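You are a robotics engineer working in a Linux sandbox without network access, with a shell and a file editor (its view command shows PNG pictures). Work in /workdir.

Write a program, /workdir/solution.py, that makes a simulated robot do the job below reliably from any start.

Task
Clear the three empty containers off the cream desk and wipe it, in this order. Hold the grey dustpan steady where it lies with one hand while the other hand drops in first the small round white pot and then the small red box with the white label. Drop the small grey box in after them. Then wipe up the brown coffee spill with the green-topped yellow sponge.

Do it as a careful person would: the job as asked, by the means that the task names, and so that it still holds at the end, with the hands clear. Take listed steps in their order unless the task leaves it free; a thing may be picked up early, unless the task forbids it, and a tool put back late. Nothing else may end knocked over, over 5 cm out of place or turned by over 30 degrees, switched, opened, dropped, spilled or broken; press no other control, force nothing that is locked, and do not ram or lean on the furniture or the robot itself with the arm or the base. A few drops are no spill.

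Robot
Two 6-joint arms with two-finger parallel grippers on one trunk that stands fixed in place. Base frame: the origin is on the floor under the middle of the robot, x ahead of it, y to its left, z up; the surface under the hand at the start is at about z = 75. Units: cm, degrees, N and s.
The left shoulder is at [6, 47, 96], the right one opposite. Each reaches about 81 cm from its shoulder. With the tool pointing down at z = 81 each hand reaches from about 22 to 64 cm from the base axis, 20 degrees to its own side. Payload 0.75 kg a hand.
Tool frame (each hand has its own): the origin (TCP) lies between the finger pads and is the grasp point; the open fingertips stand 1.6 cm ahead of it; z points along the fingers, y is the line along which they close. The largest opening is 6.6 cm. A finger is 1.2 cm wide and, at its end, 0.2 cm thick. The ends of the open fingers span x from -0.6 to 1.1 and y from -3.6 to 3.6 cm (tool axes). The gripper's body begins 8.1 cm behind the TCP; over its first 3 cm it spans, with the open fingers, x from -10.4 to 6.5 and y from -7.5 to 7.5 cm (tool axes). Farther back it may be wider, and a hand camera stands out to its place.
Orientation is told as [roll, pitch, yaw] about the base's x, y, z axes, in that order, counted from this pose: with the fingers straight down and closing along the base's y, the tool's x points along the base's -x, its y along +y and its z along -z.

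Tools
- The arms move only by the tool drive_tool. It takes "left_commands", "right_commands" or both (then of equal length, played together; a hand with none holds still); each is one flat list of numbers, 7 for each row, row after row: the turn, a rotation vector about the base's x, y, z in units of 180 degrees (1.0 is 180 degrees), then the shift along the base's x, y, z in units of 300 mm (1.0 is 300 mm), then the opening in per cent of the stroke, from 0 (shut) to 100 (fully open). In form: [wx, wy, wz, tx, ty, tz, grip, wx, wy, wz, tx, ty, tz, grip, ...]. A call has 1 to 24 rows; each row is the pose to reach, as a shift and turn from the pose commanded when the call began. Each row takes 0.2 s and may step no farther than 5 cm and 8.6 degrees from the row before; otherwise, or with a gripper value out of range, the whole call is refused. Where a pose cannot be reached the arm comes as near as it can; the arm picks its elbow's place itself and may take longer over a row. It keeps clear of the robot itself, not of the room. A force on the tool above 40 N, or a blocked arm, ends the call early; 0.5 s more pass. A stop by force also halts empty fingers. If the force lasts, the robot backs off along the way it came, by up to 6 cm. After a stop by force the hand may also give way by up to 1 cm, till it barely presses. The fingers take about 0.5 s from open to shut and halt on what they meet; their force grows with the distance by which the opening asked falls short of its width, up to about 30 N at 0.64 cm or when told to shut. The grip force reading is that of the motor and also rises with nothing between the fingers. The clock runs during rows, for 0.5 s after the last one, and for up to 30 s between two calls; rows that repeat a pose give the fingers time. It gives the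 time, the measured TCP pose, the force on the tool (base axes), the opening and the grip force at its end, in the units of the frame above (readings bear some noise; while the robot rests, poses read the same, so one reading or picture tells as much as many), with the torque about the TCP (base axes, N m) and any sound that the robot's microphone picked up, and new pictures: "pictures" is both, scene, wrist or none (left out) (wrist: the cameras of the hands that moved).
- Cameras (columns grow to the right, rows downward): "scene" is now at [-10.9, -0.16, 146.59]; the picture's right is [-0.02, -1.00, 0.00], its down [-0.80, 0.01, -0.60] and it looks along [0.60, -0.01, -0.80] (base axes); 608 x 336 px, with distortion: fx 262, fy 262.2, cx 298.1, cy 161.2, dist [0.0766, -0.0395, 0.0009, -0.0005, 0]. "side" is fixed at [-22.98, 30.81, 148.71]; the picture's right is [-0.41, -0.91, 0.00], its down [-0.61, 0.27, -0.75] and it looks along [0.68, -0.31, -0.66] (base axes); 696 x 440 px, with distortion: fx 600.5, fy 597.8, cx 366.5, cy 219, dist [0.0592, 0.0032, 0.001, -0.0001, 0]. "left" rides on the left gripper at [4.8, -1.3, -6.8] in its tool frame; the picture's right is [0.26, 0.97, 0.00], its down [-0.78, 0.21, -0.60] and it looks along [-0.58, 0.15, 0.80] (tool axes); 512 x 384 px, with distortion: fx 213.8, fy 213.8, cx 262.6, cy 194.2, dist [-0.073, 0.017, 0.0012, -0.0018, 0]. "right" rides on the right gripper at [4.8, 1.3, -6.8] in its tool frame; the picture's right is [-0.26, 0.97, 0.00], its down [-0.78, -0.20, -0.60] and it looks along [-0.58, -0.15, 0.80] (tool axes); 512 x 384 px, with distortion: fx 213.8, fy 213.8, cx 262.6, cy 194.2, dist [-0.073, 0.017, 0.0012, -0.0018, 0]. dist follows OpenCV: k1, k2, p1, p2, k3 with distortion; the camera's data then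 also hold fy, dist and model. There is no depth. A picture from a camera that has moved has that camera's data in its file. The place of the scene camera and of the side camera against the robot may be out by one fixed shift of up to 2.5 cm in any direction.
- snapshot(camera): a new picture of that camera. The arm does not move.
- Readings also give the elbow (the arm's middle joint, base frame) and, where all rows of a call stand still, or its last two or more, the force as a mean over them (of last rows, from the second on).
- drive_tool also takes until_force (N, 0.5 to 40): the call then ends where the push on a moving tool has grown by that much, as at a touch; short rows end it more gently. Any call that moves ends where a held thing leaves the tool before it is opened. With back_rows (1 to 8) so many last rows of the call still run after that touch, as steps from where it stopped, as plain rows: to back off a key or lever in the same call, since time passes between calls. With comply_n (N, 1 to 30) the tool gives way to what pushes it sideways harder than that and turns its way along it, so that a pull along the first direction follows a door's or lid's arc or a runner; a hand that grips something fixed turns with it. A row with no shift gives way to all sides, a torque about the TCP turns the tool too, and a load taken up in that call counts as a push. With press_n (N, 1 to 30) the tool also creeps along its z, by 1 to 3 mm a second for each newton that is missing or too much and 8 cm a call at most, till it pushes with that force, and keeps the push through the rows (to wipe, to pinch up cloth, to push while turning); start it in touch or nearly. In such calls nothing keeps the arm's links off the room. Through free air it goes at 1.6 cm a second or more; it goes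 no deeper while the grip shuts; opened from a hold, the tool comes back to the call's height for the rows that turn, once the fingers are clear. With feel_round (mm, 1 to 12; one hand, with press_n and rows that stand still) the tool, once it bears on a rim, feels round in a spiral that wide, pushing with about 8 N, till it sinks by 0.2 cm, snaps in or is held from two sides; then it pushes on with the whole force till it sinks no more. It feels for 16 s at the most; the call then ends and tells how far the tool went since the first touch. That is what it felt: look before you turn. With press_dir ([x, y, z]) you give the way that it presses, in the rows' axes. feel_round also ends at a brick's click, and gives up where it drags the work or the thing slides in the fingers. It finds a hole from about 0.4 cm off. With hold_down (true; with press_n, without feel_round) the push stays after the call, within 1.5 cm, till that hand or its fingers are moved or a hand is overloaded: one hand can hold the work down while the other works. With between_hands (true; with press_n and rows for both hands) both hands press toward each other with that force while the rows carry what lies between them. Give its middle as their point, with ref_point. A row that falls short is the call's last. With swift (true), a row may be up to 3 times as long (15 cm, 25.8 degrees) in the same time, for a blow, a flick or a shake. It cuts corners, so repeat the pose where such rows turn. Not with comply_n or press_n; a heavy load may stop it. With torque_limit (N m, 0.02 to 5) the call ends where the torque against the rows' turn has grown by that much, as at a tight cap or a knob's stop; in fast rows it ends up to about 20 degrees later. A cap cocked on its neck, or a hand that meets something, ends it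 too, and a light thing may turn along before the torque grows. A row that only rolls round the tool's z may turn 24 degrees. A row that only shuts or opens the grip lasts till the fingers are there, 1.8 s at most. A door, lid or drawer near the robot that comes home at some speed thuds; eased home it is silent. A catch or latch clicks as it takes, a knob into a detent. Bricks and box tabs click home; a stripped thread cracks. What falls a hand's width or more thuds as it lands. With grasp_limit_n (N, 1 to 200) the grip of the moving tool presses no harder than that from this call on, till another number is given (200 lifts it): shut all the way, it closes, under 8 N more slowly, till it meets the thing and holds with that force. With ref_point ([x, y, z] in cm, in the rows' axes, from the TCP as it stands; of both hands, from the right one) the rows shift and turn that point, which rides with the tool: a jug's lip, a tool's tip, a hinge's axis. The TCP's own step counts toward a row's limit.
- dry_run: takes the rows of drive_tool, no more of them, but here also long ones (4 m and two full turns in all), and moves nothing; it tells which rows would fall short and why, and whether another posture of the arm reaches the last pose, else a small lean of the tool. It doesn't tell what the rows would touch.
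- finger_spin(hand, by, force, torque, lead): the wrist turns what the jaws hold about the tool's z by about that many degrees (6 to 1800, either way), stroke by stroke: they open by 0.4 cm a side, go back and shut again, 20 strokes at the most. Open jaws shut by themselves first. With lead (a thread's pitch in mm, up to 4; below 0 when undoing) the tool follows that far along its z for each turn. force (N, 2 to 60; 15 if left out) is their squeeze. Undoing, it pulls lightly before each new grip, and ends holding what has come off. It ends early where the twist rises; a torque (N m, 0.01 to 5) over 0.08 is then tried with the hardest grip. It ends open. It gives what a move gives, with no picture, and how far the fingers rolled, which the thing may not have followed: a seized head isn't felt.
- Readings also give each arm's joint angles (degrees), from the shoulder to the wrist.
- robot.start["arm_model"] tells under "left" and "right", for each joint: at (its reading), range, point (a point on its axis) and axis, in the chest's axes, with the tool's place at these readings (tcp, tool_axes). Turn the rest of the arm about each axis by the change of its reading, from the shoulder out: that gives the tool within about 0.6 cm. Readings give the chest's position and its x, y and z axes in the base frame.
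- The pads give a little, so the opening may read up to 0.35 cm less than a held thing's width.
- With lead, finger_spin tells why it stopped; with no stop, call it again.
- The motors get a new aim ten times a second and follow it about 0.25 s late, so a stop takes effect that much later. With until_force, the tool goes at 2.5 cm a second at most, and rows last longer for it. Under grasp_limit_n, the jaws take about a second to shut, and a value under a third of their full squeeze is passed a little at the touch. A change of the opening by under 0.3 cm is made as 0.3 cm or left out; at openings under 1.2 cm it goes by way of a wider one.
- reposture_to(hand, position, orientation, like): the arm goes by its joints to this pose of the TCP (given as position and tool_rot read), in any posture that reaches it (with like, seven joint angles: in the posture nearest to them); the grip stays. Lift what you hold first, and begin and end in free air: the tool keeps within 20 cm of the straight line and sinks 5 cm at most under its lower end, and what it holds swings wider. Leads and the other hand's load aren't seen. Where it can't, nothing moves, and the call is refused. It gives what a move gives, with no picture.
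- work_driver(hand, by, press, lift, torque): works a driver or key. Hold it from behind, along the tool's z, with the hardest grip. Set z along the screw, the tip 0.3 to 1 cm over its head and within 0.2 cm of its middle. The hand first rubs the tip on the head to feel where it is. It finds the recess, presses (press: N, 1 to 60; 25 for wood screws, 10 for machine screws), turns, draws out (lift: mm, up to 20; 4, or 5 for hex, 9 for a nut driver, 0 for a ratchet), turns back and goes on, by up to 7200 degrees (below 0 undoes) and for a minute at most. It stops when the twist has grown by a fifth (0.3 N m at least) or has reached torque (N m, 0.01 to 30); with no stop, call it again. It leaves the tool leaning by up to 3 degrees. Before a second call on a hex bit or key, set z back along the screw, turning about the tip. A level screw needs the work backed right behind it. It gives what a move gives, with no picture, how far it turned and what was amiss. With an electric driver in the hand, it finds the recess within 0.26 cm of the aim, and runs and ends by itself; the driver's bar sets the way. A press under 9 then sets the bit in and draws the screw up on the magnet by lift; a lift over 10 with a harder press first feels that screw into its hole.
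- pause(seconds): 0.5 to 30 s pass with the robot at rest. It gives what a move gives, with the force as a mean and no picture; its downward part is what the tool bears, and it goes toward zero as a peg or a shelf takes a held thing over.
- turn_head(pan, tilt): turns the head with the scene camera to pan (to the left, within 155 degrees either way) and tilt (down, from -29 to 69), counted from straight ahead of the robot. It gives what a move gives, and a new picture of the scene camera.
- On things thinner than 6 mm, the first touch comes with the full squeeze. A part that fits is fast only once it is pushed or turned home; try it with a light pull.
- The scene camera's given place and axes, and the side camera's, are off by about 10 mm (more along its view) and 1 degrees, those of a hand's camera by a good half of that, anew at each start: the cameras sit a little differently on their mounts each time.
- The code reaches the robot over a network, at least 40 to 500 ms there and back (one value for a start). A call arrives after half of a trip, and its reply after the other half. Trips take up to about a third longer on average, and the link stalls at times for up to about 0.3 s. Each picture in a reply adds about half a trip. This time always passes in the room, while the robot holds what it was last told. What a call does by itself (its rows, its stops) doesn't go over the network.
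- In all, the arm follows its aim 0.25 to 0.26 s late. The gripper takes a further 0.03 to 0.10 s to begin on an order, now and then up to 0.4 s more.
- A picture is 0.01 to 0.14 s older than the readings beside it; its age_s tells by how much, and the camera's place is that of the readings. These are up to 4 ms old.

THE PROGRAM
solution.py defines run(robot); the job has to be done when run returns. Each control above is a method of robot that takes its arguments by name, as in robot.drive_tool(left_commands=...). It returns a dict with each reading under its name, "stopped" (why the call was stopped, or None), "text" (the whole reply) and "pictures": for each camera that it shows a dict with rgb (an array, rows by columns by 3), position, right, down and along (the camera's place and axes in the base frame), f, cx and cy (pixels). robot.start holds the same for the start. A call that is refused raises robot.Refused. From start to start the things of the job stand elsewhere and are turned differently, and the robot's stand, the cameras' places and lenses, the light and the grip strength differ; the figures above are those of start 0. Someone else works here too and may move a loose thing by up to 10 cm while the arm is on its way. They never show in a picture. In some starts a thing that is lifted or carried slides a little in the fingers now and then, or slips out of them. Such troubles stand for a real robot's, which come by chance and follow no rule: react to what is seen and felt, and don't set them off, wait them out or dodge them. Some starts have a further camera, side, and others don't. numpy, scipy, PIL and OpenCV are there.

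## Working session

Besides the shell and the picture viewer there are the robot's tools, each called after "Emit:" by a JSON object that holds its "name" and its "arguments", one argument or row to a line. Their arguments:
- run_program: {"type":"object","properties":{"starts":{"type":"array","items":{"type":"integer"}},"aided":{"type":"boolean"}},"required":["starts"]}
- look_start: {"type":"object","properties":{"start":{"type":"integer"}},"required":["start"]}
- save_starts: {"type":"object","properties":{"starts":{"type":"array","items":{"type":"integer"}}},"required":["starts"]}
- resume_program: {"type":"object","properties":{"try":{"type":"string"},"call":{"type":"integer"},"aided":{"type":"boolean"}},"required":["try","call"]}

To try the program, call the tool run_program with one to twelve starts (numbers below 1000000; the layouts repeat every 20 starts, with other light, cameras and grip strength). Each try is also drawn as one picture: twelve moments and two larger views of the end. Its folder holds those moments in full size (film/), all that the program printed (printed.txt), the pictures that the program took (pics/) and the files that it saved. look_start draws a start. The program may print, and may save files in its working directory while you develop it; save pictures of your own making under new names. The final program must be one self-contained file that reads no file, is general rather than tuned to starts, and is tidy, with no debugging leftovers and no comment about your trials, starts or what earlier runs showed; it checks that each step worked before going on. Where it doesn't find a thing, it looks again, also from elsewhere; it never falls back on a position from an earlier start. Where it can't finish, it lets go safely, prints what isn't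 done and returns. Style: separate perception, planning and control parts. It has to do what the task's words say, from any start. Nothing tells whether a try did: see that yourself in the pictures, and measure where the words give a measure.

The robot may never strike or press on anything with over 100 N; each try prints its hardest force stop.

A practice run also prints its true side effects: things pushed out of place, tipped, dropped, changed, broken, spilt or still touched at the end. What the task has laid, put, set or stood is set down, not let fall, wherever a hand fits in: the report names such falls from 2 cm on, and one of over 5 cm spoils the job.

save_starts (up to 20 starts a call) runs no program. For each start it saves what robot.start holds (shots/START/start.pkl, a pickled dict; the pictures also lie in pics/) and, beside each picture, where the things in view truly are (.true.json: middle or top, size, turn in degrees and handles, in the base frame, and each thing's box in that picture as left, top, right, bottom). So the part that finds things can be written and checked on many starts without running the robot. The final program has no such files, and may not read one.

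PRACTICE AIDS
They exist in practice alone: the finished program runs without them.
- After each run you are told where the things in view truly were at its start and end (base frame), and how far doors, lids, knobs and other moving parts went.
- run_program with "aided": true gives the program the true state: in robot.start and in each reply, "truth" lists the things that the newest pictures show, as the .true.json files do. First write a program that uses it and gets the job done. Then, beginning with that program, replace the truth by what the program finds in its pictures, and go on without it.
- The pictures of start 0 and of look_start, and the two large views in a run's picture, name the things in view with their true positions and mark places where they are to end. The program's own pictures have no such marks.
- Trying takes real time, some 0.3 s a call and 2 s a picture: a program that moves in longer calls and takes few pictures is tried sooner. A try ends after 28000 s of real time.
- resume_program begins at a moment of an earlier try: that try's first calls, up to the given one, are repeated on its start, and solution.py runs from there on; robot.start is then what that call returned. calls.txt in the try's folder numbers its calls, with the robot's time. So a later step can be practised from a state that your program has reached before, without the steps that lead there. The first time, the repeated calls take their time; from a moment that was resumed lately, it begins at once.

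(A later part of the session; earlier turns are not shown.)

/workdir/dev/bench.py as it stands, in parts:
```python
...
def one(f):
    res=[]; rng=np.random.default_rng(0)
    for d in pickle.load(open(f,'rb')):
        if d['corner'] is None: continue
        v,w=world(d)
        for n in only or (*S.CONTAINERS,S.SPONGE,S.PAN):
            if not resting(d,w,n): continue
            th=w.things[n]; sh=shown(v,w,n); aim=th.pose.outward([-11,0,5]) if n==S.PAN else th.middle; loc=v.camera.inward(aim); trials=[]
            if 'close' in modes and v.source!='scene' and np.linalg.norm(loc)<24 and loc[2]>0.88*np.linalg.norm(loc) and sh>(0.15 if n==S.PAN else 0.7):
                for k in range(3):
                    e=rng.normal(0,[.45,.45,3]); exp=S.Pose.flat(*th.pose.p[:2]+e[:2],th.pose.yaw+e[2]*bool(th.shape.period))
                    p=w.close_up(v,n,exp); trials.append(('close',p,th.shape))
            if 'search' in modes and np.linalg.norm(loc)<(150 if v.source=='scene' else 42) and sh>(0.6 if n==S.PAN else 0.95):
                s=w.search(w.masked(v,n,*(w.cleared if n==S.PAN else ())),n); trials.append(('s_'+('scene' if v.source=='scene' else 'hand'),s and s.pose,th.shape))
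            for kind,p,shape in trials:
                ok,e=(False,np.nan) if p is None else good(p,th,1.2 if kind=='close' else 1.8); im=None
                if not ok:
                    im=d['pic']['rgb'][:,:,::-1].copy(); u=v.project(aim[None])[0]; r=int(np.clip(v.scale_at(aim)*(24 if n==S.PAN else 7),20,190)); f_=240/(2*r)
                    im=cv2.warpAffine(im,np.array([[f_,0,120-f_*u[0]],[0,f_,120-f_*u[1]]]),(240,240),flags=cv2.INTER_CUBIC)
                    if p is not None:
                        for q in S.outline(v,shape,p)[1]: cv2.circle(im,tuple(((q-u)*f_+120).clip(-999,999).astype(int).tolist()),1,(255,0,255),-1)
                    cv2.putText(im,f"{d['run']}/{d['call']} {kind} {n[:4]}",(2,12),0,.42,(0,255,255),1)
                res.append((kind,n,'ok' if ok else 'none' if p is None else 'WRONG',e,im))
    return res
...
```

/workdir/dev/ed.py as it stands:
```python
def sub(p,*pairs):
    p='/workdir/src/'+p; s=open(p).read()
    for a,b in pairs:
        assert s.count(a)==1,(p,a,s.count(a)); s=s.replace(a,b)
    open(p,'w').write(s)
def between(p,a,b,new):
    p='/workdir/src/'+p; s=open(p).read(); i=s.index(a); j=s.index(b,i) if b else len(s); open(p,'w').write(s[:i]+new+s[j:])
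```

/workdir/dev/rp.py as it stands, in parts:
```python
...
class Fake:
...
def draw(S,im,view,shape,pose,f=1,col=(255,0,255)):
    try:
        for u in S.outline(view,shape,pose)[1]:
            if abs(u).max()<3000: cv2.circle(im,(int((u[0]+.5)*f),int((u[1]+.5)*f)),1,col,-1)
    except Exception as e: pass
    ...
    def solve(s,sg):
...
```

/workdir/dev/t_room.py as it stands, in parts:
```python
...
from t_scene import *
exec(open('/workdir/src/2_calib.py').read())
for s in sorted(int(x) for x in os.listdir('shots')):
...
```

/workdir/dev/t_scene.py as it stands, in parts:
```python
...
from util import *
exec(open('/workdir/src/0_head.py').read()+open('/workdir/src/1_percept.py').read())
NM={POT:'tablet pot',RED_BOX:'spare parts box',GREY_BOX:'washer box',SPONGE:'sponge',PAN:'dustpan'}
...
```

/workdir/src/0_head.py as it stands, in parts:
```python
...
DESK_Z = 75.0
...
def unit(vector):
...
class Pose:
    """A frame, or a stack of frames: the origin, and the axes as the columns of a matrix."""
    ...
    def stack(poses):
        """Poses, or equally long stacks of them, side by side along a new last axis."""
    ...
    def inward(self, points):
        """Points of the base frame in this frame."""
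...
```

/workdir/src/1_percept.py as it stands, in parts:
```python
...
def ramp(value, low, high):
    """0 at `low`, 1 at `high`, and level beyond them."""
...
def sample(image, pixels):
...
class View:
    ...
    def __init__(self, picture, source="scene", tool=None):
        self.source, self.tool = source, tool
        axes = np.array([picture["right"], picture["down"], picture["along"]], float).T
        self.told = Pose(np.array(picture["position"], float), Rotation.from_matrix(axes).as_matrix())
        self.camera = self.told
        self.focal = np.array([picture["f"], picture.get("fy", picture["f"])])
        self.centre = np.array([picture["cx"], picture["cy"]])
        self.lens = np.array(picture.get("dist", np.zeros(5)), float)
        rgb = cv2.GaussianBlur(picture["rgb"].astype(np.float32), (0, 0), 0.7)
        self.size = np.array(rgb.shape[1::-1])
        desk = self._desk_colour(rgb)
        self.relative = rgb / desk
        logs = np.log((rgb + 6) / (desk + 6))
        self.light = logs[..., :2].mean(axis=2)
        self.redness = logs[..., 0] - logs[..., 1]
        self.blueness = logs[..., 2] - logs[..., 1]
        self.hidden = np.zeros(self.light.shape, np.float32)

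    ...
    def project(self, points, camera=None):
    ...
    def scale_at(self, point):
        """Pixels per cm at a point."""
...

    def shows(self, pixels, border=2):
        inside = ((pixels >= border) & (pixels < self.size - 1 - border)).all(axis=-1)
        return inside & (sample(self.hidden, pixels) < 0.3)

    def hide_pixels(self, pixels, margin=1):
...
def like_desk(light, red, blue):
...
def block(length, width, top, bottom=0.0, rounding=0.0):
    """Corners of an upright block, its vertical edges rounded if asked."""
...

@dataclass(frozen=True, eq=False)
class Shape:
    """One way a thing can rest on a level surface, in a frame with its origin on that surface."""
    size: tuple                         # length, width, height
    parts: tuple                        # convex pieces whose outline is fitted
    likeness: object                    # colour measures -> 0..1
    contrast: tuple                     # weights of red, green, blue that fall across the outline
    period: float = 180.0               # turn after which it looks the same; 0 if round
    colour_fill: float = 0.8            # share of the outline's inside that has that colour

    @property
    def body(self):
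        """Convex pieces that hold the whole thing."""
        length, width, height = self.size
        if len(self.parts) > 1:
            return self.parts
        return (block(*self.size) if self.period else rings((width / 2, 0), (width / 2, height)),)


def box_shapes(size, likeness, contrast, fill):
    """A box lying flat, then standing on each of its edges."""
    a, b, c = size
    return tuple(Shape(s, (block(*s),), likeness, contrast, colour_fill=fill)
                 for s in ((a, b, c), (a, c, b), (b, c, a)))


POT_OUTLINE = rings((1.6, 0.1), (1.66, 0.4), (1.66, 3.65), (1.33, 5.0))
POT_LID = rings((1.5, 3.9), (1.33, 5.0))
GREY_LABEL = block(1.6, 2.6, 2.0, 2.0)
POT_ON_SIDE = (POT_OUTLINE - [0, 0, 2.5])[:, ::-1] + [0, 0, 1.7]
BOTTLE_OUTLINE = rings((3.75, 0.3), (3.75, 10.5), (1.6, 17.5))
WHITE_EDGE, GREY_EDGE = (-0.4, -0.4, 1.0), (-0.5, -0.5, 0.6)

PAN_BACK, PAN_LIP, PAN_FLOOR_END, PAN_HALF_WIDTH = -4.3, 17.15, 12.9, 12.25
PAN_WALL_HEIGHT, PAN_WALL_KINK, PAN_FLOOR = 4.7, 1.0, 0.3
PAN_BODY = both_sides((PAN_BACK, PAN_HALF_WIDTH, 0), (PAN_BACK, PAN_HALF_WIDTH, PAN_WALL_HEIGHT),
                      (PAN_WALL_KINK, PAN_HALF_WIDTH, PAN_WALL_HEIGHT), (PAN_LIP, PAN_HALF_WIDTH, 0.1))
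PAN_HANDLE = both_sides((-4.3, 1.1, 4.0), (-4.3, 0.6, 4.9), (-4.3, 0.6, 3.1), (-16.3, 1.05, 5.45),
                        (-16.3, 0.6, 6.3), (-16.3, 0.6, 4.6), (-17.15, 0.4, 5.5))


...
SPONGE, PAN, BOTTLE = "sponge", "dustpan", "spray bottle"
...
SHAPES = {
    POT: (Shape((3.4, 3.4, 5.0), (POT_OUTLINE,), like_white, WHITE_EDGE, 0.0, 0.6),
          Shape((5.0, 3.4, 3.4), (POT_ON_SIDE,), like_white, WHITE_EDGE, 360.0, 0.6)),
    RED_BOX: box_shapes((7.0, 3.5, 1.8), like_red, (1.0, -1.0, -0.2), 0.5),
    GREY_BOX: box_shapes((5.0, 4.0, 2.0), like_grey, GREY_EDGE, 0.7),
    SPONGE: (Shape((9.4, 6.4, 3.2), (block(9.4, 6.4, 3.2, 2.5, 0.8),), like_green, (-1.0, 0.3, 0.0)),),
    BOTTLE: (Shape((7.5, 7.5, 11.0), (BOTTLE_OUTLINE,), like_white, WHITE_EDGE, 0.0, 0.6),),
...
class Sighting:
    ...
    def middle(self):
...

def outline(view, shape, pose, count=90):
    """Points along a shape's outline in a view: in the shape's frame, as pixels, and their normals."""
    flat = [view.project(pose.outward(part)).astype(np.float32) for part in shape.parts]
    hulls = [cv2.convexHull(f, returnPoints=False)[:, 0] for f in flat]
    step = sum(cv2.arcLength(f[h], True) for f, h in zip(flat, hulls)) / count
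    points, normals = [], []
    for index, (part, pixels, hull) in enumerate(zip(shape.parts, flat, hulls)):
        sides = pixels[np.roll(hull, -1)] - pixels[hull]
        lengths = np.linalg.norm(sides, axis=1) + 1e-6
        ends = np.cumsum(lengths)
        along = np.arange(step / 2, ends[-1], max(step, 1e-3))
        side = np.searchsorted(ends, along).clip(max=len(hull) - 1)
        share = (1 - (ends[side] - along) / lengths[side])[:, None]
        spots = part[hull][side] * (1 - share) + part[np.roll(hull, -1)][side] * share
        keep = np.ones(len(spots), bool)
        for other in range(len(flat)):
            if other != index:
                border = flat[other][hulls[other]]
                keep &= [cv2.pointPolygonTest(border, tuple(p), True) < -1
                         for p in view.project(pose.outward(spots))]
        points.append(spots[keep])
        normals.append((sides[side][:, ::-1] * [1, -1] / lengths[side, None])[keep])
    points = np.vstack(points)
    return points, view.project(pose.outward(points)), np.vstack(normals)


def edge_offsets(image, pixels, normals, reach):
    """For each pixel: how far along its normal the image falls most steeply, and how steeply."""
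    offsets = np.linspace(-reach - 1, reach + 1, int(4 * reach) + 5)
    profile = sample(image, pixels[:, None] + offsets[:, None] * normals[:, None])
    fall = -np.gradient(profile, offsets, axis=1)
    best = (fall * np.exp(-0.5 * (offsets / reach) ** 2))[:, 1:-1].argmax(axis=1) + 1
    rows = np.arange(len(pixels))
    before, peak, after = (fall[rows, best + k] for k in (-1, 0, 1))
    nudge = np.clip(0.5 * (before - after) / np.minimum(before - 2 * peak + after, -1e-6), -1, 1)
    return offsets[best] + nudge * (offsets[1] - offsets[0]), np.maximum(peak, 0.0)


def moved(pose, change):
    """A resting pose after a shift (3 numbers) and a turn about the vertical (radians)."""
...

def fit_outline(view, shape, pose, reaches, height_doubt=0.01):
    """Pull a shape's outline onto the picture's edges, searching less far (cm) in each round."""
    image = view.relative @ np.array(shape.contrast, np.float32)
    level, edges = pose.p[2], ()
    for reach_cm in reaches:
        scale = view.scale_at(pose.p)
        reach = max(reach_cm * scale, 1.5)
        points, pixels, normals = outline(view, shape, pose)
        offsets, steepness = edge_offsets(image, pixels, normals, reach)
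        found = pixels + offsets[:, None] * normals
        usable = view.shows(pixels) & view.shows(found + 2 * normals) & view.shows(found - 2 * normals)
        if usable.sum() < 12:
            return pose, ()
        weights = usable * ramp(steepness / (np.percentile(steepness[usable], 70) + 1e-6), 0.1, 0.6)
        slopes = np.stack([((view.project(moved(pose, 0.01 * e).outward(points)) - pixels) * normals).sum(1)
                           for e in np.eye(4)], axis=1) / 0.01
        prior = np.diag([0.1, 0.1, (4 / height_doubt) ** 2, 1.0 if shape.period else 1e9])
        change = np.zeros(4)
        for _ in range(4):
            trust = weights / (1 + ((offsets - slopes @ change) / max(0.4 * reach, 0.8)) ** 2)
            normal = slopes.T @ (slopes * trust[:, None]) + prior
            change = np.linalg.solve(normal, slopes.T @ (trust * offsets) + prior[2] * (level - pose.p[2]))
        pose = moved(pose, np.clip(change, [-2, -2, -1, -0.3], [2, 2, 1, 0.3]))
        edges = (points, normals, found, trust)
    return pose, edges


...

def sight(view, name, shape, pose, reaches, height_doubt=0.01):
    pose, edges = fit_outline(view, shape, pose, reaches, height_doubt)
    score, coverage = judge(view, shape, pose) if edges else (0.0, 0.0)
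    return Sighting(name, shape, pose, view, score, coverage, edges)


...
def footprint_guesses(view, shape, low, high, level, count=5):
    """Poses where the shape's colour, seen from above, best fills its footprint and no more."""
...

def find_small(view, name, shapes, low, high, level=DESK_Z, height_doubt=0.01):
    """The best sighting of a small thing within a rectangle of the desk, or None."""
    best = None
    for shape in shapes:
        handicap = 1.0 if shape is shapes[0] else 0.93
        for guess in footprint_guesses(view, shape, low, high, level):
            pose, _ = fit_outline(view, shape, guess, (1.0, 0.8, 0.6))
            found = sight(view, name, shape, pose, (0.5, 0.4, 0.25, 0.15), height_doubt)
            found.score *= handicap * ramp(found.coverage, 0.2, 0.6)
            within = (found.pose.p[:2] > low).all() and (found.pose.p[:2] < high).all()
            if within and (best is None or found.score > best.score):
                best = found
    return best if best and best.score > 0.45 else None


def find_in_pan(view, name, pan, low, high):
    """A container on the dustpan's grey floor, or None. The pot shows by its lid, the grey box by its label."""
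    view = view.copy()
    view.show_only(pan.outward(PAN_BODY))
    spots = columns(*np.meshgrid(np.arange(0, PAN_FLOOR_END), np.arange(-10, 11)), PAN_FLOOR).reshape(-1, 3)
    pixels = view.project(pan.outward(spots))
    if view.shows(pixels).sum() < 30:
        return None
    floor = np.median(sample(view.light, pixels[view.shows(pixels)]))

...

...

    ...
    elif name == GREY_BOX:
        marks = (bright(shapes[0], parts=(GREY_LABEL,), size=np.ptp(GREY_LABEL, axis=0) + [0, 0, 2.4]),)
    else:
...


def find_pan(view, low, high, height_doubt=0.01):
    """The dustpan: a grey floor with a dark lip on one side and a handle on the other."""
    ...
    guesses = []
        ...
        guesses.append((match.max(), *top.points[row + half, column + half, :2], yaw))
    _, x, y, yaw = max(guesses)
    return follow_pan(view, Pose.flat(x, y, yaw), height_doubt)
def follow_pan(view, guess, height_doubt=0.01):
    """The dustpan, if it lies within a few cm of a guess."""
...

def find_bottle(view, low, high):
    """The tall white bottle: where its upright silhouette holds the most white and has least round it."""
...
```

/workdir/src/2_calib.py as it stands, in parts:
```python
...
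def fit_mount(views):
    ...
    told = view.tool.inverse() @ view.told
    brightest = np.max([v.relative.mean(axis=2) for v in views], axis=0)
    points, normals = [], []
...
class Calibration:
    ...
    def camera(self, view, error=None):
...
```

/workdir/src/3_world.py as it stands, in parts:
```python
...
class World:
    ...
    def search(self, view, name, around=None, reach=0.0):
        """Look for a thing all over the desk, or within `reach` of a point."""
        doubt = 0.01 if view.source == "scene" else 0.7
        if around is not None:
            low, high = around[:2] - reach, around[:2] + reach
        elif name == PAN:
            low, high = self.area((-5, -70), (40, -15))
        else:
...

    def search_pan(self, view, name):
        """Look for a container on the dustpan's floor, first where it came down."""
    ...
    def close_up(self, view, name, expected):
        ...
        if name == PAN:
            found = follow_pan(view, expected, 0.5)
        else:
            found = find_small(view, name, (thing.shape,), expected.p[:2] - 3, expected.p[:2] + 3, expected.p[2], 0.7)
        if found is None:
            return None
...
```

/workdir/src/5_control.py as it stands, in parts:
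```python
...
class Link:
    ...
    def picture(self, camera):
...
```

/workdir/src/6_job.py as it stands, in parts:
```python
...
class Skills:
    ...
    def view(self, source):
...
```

View /workdir/view/bad.png

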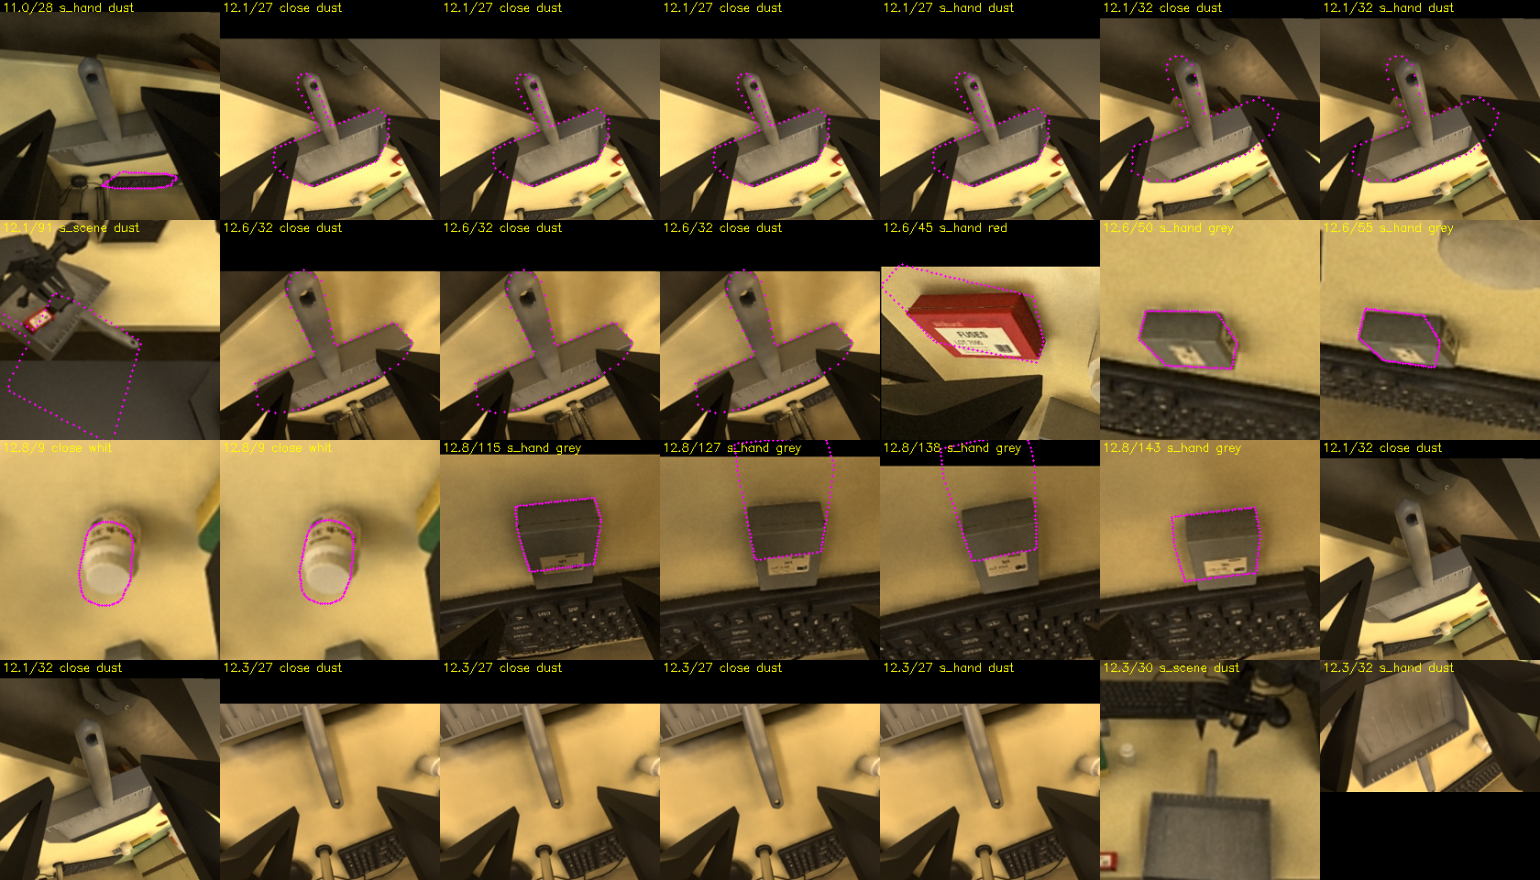

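```bash
cd /workdir && python - <<'EOF'
import sys; sys.path.insert(0,'dev')
from ed import *
sub('1_percept.py',
('''    colour_fill: float = 0.8            # share of the outline's inside that has that colour
''','''    colour_fill: float = 0.8            # share of the outline's inside that has that colour
    label: np.ndarray = None            # corners of a pale label on its top
'''),
('''def box_shapes(size, likeness, contrast, fill):
    """A box lying flat, then standing on each of its edges."""
    a, b, c = size
    return tuple(Shape(s, (block(*s),), likeness, contrast, colour_fill=fill)
                 for s in ((a, b, c), (a, c, b), (b, c, a)))
''','''def box_shapes(size, likeness, contrast, fill, label=None):
    """A box lying flat, then upside down, then standing on each of its edges."""
    a, b, c = size
    return tuple(Shape(s, (block(*s),), likeness, contrast, colour_fill=fill, label=mark)
                 for s, mark in (((a, b, c), label), ((a, b, c), None), ((a, c, b), None), ((b, c, a), None)))
'''),
('like_grey, GREY_EDGE, 0.7),','like_grey, GREY_EDGE, 0.7, GREY_LABEL),'),
('block(9.4, 6.4, 3.2, 2.5, 0.8),), like_green','block(9.4, 6.4, 3.2, 2.5, 0.8),), like_green'),
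('''        self.relative = rgb / desk
''','''        self.relative = rgb / desk
        self.brightness = self.relative.mean(axis=2)
'''),
('''    def shows(self, pixels, border=2):
        inside = ((pixels >= border) & (pixels < self.size - 1 - border)).all(axis=-1)
        return inside & (sample(self.hidden, pixels) < 0.3)
''','''    def frames(self, pixels, border=2):
        return ((pixels >= border) & (pixels < self.size - 1 - border)).all(axis=-1)

    def shows(self, pixels, border=2):
        return self.frames(pixels, border) & (sample(self.hidden, pixels) < 0.3)
'''),
)
between('1_percept.py','def outline(view','def edge_offsets','''@dataclass
class Outline:
    """Points along the part of an outline that lies within a picture."""
    points: np.ndarray                  # in the shape's frame
    pixels: np.ndarray
    normals: np.ndarray                 # in the picture, pointing outward
    middles: np.ndarray                 # of the part that each point belongs to
    share: float                        # of the whole outline


def rims(parts, eye, count):
    """Evenly spaced points round convex parts as seen from a point above: rows of point, direction, middle."""
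    def flat(points):
        rays = points - eye
        return (rays[:, 1::-1] / np.minimum(rays[:, 2:], -0.5)).astype(np.float32)

    hulls = [part[cv2.convexHull(flat(part), returnPoints=False)[:, 0]] for part in parts]
    sides = [np.roll(hull, -1, axis=0) - hull for hull in hulls]
    step, rows = np.linalg.norm(np.vstack(sides), axis=1).sum() / count, []
    for hull, side in zip(hulls, sides):
        ends = np.cumsum(np.linalg.norm(side, axis=1))
        along = np.arange(step / 2, ends[-1], step)
        index = np.searchsorted(ends, along)
        points = (hull + side)[index] - (ends[index] - along)[:, None] * unit(side[index])
        keep = np.ones(len(points), bool)
        for border in (flat(other) for other in hulls if other is not hull):
            outward = (np.roll(border, -1, axis=0) - border)[:, ::-1] * [1, -1]
            keep &= ((flat(points)[:, None] - border) * unit(outward)).sum(axis=2).max(axis=1) > 0.004
        rows.append(np.stack([points, unit(side[index]), 0 * points + hull.mean(axis=0)], axis=1)[keep])
    return np.vstack(rows)


def outline(view, parts, pose, count=90):
    """The outline of convex parts in a view, its points spread evenly over the picture."""
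    points, directions, middles = np.moveaxis(rims(parts, pose.inward(view.camera.p), 4 * count), 1, 0)
    pixels = view.project(pose.outward(points))
    steps = view.project(pose.outward(points + 0.01 * directions)) - pixels
    framed = view.frames(pixels) & (view.camera.inward(pose.outward(points))[:, 2] > 2)
    run = np.cumsum(np.linalg.norm(steps, axis=1) * framed)
    chosen = np.unique(np.searchsorted(run, (np.arange(count) + 0.5) / count * run[-1]))
    return Outline(points[chosen], pixels[chosen], unit(steps[chosen, ::-1] * [1, -1]), middles[chosen], framed.mean())


def label_outline(view, shape, pose):
    """The outline of a shape's label, with its normals pointing in; None if there is none to be made out."""
    if shape.label is None or view.scale_at(pose.p) < 6:
        return None
    label = outline(view, (shape.label,), pose, 36)
    return replace(label, normals=-label.normals)


''')
between('1_percept.py','def fit_outline','def sight(view','''def find_edges(view, image, line, reach):
    """Offsets and steepness of the edges along an outline. Against a dark background it is brightness that falls."""
    behind = sample(view.light, line.pixels + (reach + 1) * line.normals)
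    dark = behind < np.minimum(-1.1, sample(view.light, line.pixels - reach * line.normals) - 0.2)
    return np.where(dark, *(edge_offsets(i, line.pixels, line.normals, reach) for i in (view.brightness, image)))


def fit_outline(view, shape, pose, reaches, height_doubt=0.01):
    """Pull a shape's outline onto the picture's edges, searching less far (cm) in each round."""
    image = view.relative @ np.array(shape.contrast, np.float32)
    level, edges = pose.p[2], ()
    for reach_cm in reaches:
        reach = max(reach_cm * view.scale_at(pose.p), 1.5)
        lines = list(filter(None, [outline(view, shape.parts, pose), label_outline(view, shape, pose)]))
        points, pixels, normals = (np.vstack(rows) for rows in zip(*((k.points, k.pixels, k.normals) for k in lines)))
        offsets, steepness = np.hstack([find_edges(view, image, line, reach) for line in lines])
        found = pixels + offsets[:, None] * normals
        usable = view.shows(pixels) & view.shows(found + 2 * normals) & view.shows(found - 2 * normals)
        if usable.sum() < 12:
            return pose, ()
        weights = usable * ramp(steepness / (np.percentile(steepness[usable], 70) + 1e-6), 0.1, 0.6)
        slopes = np.stack([((view.project(moved(pose, 0.01 * e).outward(points)) - pixels) * normals).sum(1)
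                           for e in np.eye(4)], axis=1) / 0.01
        prior = np.diag([0.1, 0.1, (4 / height_doubt) ** 2, 1.0 if shape.period else 1e9])
        change = np.zeros(4)
        for _ in range(4):
            trust = weights / (1 + ((offsets - slopes @ change) / max(0.4 * reach, 0.8)) ** 2)
            normal = slopes.T @ (slopes * trust[:, None]) + prior
            change = np.linalg.solve(normal, slopes.T @ (trust * offsets) + prior[2] * (level - pose.p[2]))
        pose = moved(pose, np.clip(change, [-2, -2, -1, -0.3], [2, 2, 1, 0.3]))
        edges = (points, normals, found, trust)
    return pose, edges


def judge(view, shape, pose):
    """How well the colours bear a pose out (0..1), and the share of its outline that is in view."""
    line, label = outline(view, shape.parts, pose), label_outline(view, shape, pose)
    gap = max(0.25 * view.scale_at(pose.p), 2.0)
    visible = view.shows(line.pixels + gap * line.normals) & view.shows(line.pixels - gap * line.normals)
    if visible.sum() < 12:
        return 0.0, 0.0
    pixels, normals = line.pixels[visible], line.normals[visible]

    def measures(spots):
        return [sample(image, spots) for image in (view.light, view.redness, view.blueness)]

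    around = measures(pixels + (gap + 2) * 1.5 * normals)
    desk = like_desk(*around) > 0.5
    tint = np.median(around[2][desk]) if desk.sum() > 8 else 0.0

    def likeness(spots):
        light, red, blue = measures(spots)
        return shape.likeness(light, red, blue - tint)

    def contrast(spots, steps):
        return np.clip(likeness(spots - steps) - likeness(spots + steps), 0, 1).mean()

    inner = view.project(pose.outward(np.vstack([(line.middles + share * (line.points - line.middles))[visible]
                                                 for share in (0.3, 0.55, 0.8)])))
    shown = view.shows(inner)
    fill = min(1.0, likeness(inner)[shown].sum() / max(shown.sum(), 10) / shape.colour_fill)
    marked = 1.0 if label is None else 0.75 + 0.35 * contrast(label.pixels, 0.7 * gap * label.normals)
    return float(np.sqrt(fill * contrast(pixels, gap * normals)) * marked), float(visible.mean() * line.share)


''')
between('1_percept.py','def find_small','def find_in_pan','''def find_small(view, name, shapes, low, high, level=DESK_Z, height_doubt=0.01, hint=None):
    """The best sighting of a small thing within a rectangle of the desk, or None. A hint is a likely pose."""
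    sightings = []
    for shape in shapes:
        guesses = [fit_outline(view, shape, guess, (1.0, 0.8, 0.6))[0]
                   for guess in footprint_guesses(view, shape, low, high, level)]
        if hint is not None:
            guesses += [hint, fit_outline(view, shape, hint, (1.0, 0.7))[0]]
        for guess in guesses:
            found = sight(view, name, shape, guess, (0.5, 0.4, 0.25, 0.15), height_doubt)
            found.score *= (1.0 if shape is shapes[0] else 0.93) * ramp(found.coverage, 0.2, 0.7)
            if (found.pose.p[:2] > low).all() and (found.pose.p[:2] < high).all():
                sightings.append(found)
    return best_of(sightings)


def best_of(sightings):
    return max((found for found in sightings if found.score > 0.45), key=lambda found: found.score, default=None)


''')
sub('1_percept.py',
('''def find_pan(view, low, high, height_doubt=0.01):''','''def find_pan(view, low, high, height_doubt=0.01, hint=None):'''),
('size=np.ptp(GREY_LABEL, axis=0) + [0, 0, 2.4]),)','label=None, size=np.ptp(GREY_LABEL, axis=0) + [0, 0, 2.4]),)'),
)
between('1_percept.py','''    _, x, y, yaw = max(guesses)''','def find_bottle','''    peaks = [guess for before, guess, after in zip(np.roll(guesses, 1, 0), guesses, np.roll(guesses, -1, 0))
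             if guess[0] >= max(before[0], after[0])]
    poses = [Pose.flat(*peak[1:]) for peak in sorted(peaks)[-4:]] + ([] if hint is None else [hint])
    sightings = [sight(view, PAN, SHAPES[PAN][0], pose, (2.5, 2.0, 1.2, 0.8, 0.5, 0.3), height_doubt) for pose in poses]
    return best_of(found for found in sightings if found.coverage > 0.4
                   and (found.pose.p[:2] > low).all() and (found.pose.p[:2] < high).all())


''')
sub('2_calib.py',('np.max([v.relative.mean(axis=2) for v in views], axis=0)','np.max([v.brightness for v in views], axis=0)'))
between('3_world.py','''        if name == PAN:
            found = find_pan(view, low, high, doubt)''','    def search_pan','''        hint = self.things[name].pose if around is not None else None
        if name == PAN:
            return find_pan(view, low, high, doubt, hint)
        if name == BOTTLE:
            return find_bottle(view, low, high)
        shapes = SHAPES[name] if name in self.tumbled else SHAPES[name][:1]
        return find_small(view, name, shapes, low, high, DESK_Z, doubt, hint)

''')
sub('3_world.py',
('''            found = follow_pan(view, expected, 0.5)
        else:
            found = find_small(view, name, (thing.shape,), expected.p[:2] - 3, expected.p[:2] + 3, expected.p[2], 0.7)
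''','''            found = best_of(sight(view, name, thing.shape, expected, reaches, 0.3)
                            for reaches in ((1.2, 0.8, 0.5, 0.3), (0.5, 0.3)))
        else:
            low, high = expected.p[:2] - 3, expected.p[:2] + 3
            found = find_small(view, name, (thing.shape,), low, high, expected.p[2], 0.5, expected)
'''),
('doubt = 0.01 if view.source == "scene" else 0.7','doubt = 0.01 if view.source == "scene" else 0.4'))
EOF
sed -i 's/S.outline(v,shape,p)\[1\]/S.outline(v,shape.parts,p).pixels/' dev/bench.py
sed -i 's/for u in S.outline(view,shape,pose)\[1\]:/for u in (S.outline(view,shape.parts,pose).pixels if hasattr(S,"Outline") else S.outline(view,shape,pose)[1]):/' dev/rp.py
export OMP_NUM_THREADS=1 OPENBLAS_NUM_THREADS=1; python dev/bench.py close search
```

```text
close   dustpan    {'ok': 26, 'none': 9, 'WRONG': 4} err 0.43 1.11
close   grey box   {'ok': 42, 'none': 0, 'WRONG': 0} err 0.43 0.82
close   red box    {'ok': 27, 'none': 0, 'WRONG': 0} err 0.37 0.64
close   sponge     {'ok': 21, 'none': 0, 'WRONG': 0} err 0.41 0.51
close   white pot  {'ok': 30, 'none': 3, 'WRONG': 0} err 0.42 0.85
s_hand  dustpan    {'ok': 14, 'none': 8, 'WRONG': 0} err 0.35 1.34
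s_hand  grey box   {'ok': 32, 'none': 0, 'WRONG': 4} err 0.45 0.94
s_hand  red box    {'ok': 15, 'none': 0, 'WRONG': 0} err 0.37 0.64
s_hand  sponge     {'ok': 22, 'none': 1, 'WRONG': 0} err 0.45 1.00
s_hand  white pot  {'ok': 23, 'none': 1, 'WRONG': 0} err 0.37 1.30
s_scene dustpan    {'ok': 44, 'none': 2, 'WRONG': 3} err 0.21 0.78
s_scene grey box   {'ok': 7, 'none': 4, 'WRONG': 0} err 0.42 0.83
s_scene red box    {'ok': 29, 'none': 0, 'WRONG': 0} err 0.10 0.50
s_scene sponge     {'ok': 25, 'none': 0, 'WRONG': 0} err 0.33 0.67
s_scene white pot  {'ok': 17, 'none': 0, 'WRONG': 0} err 0.32 0.37
39 bad 20 s
```

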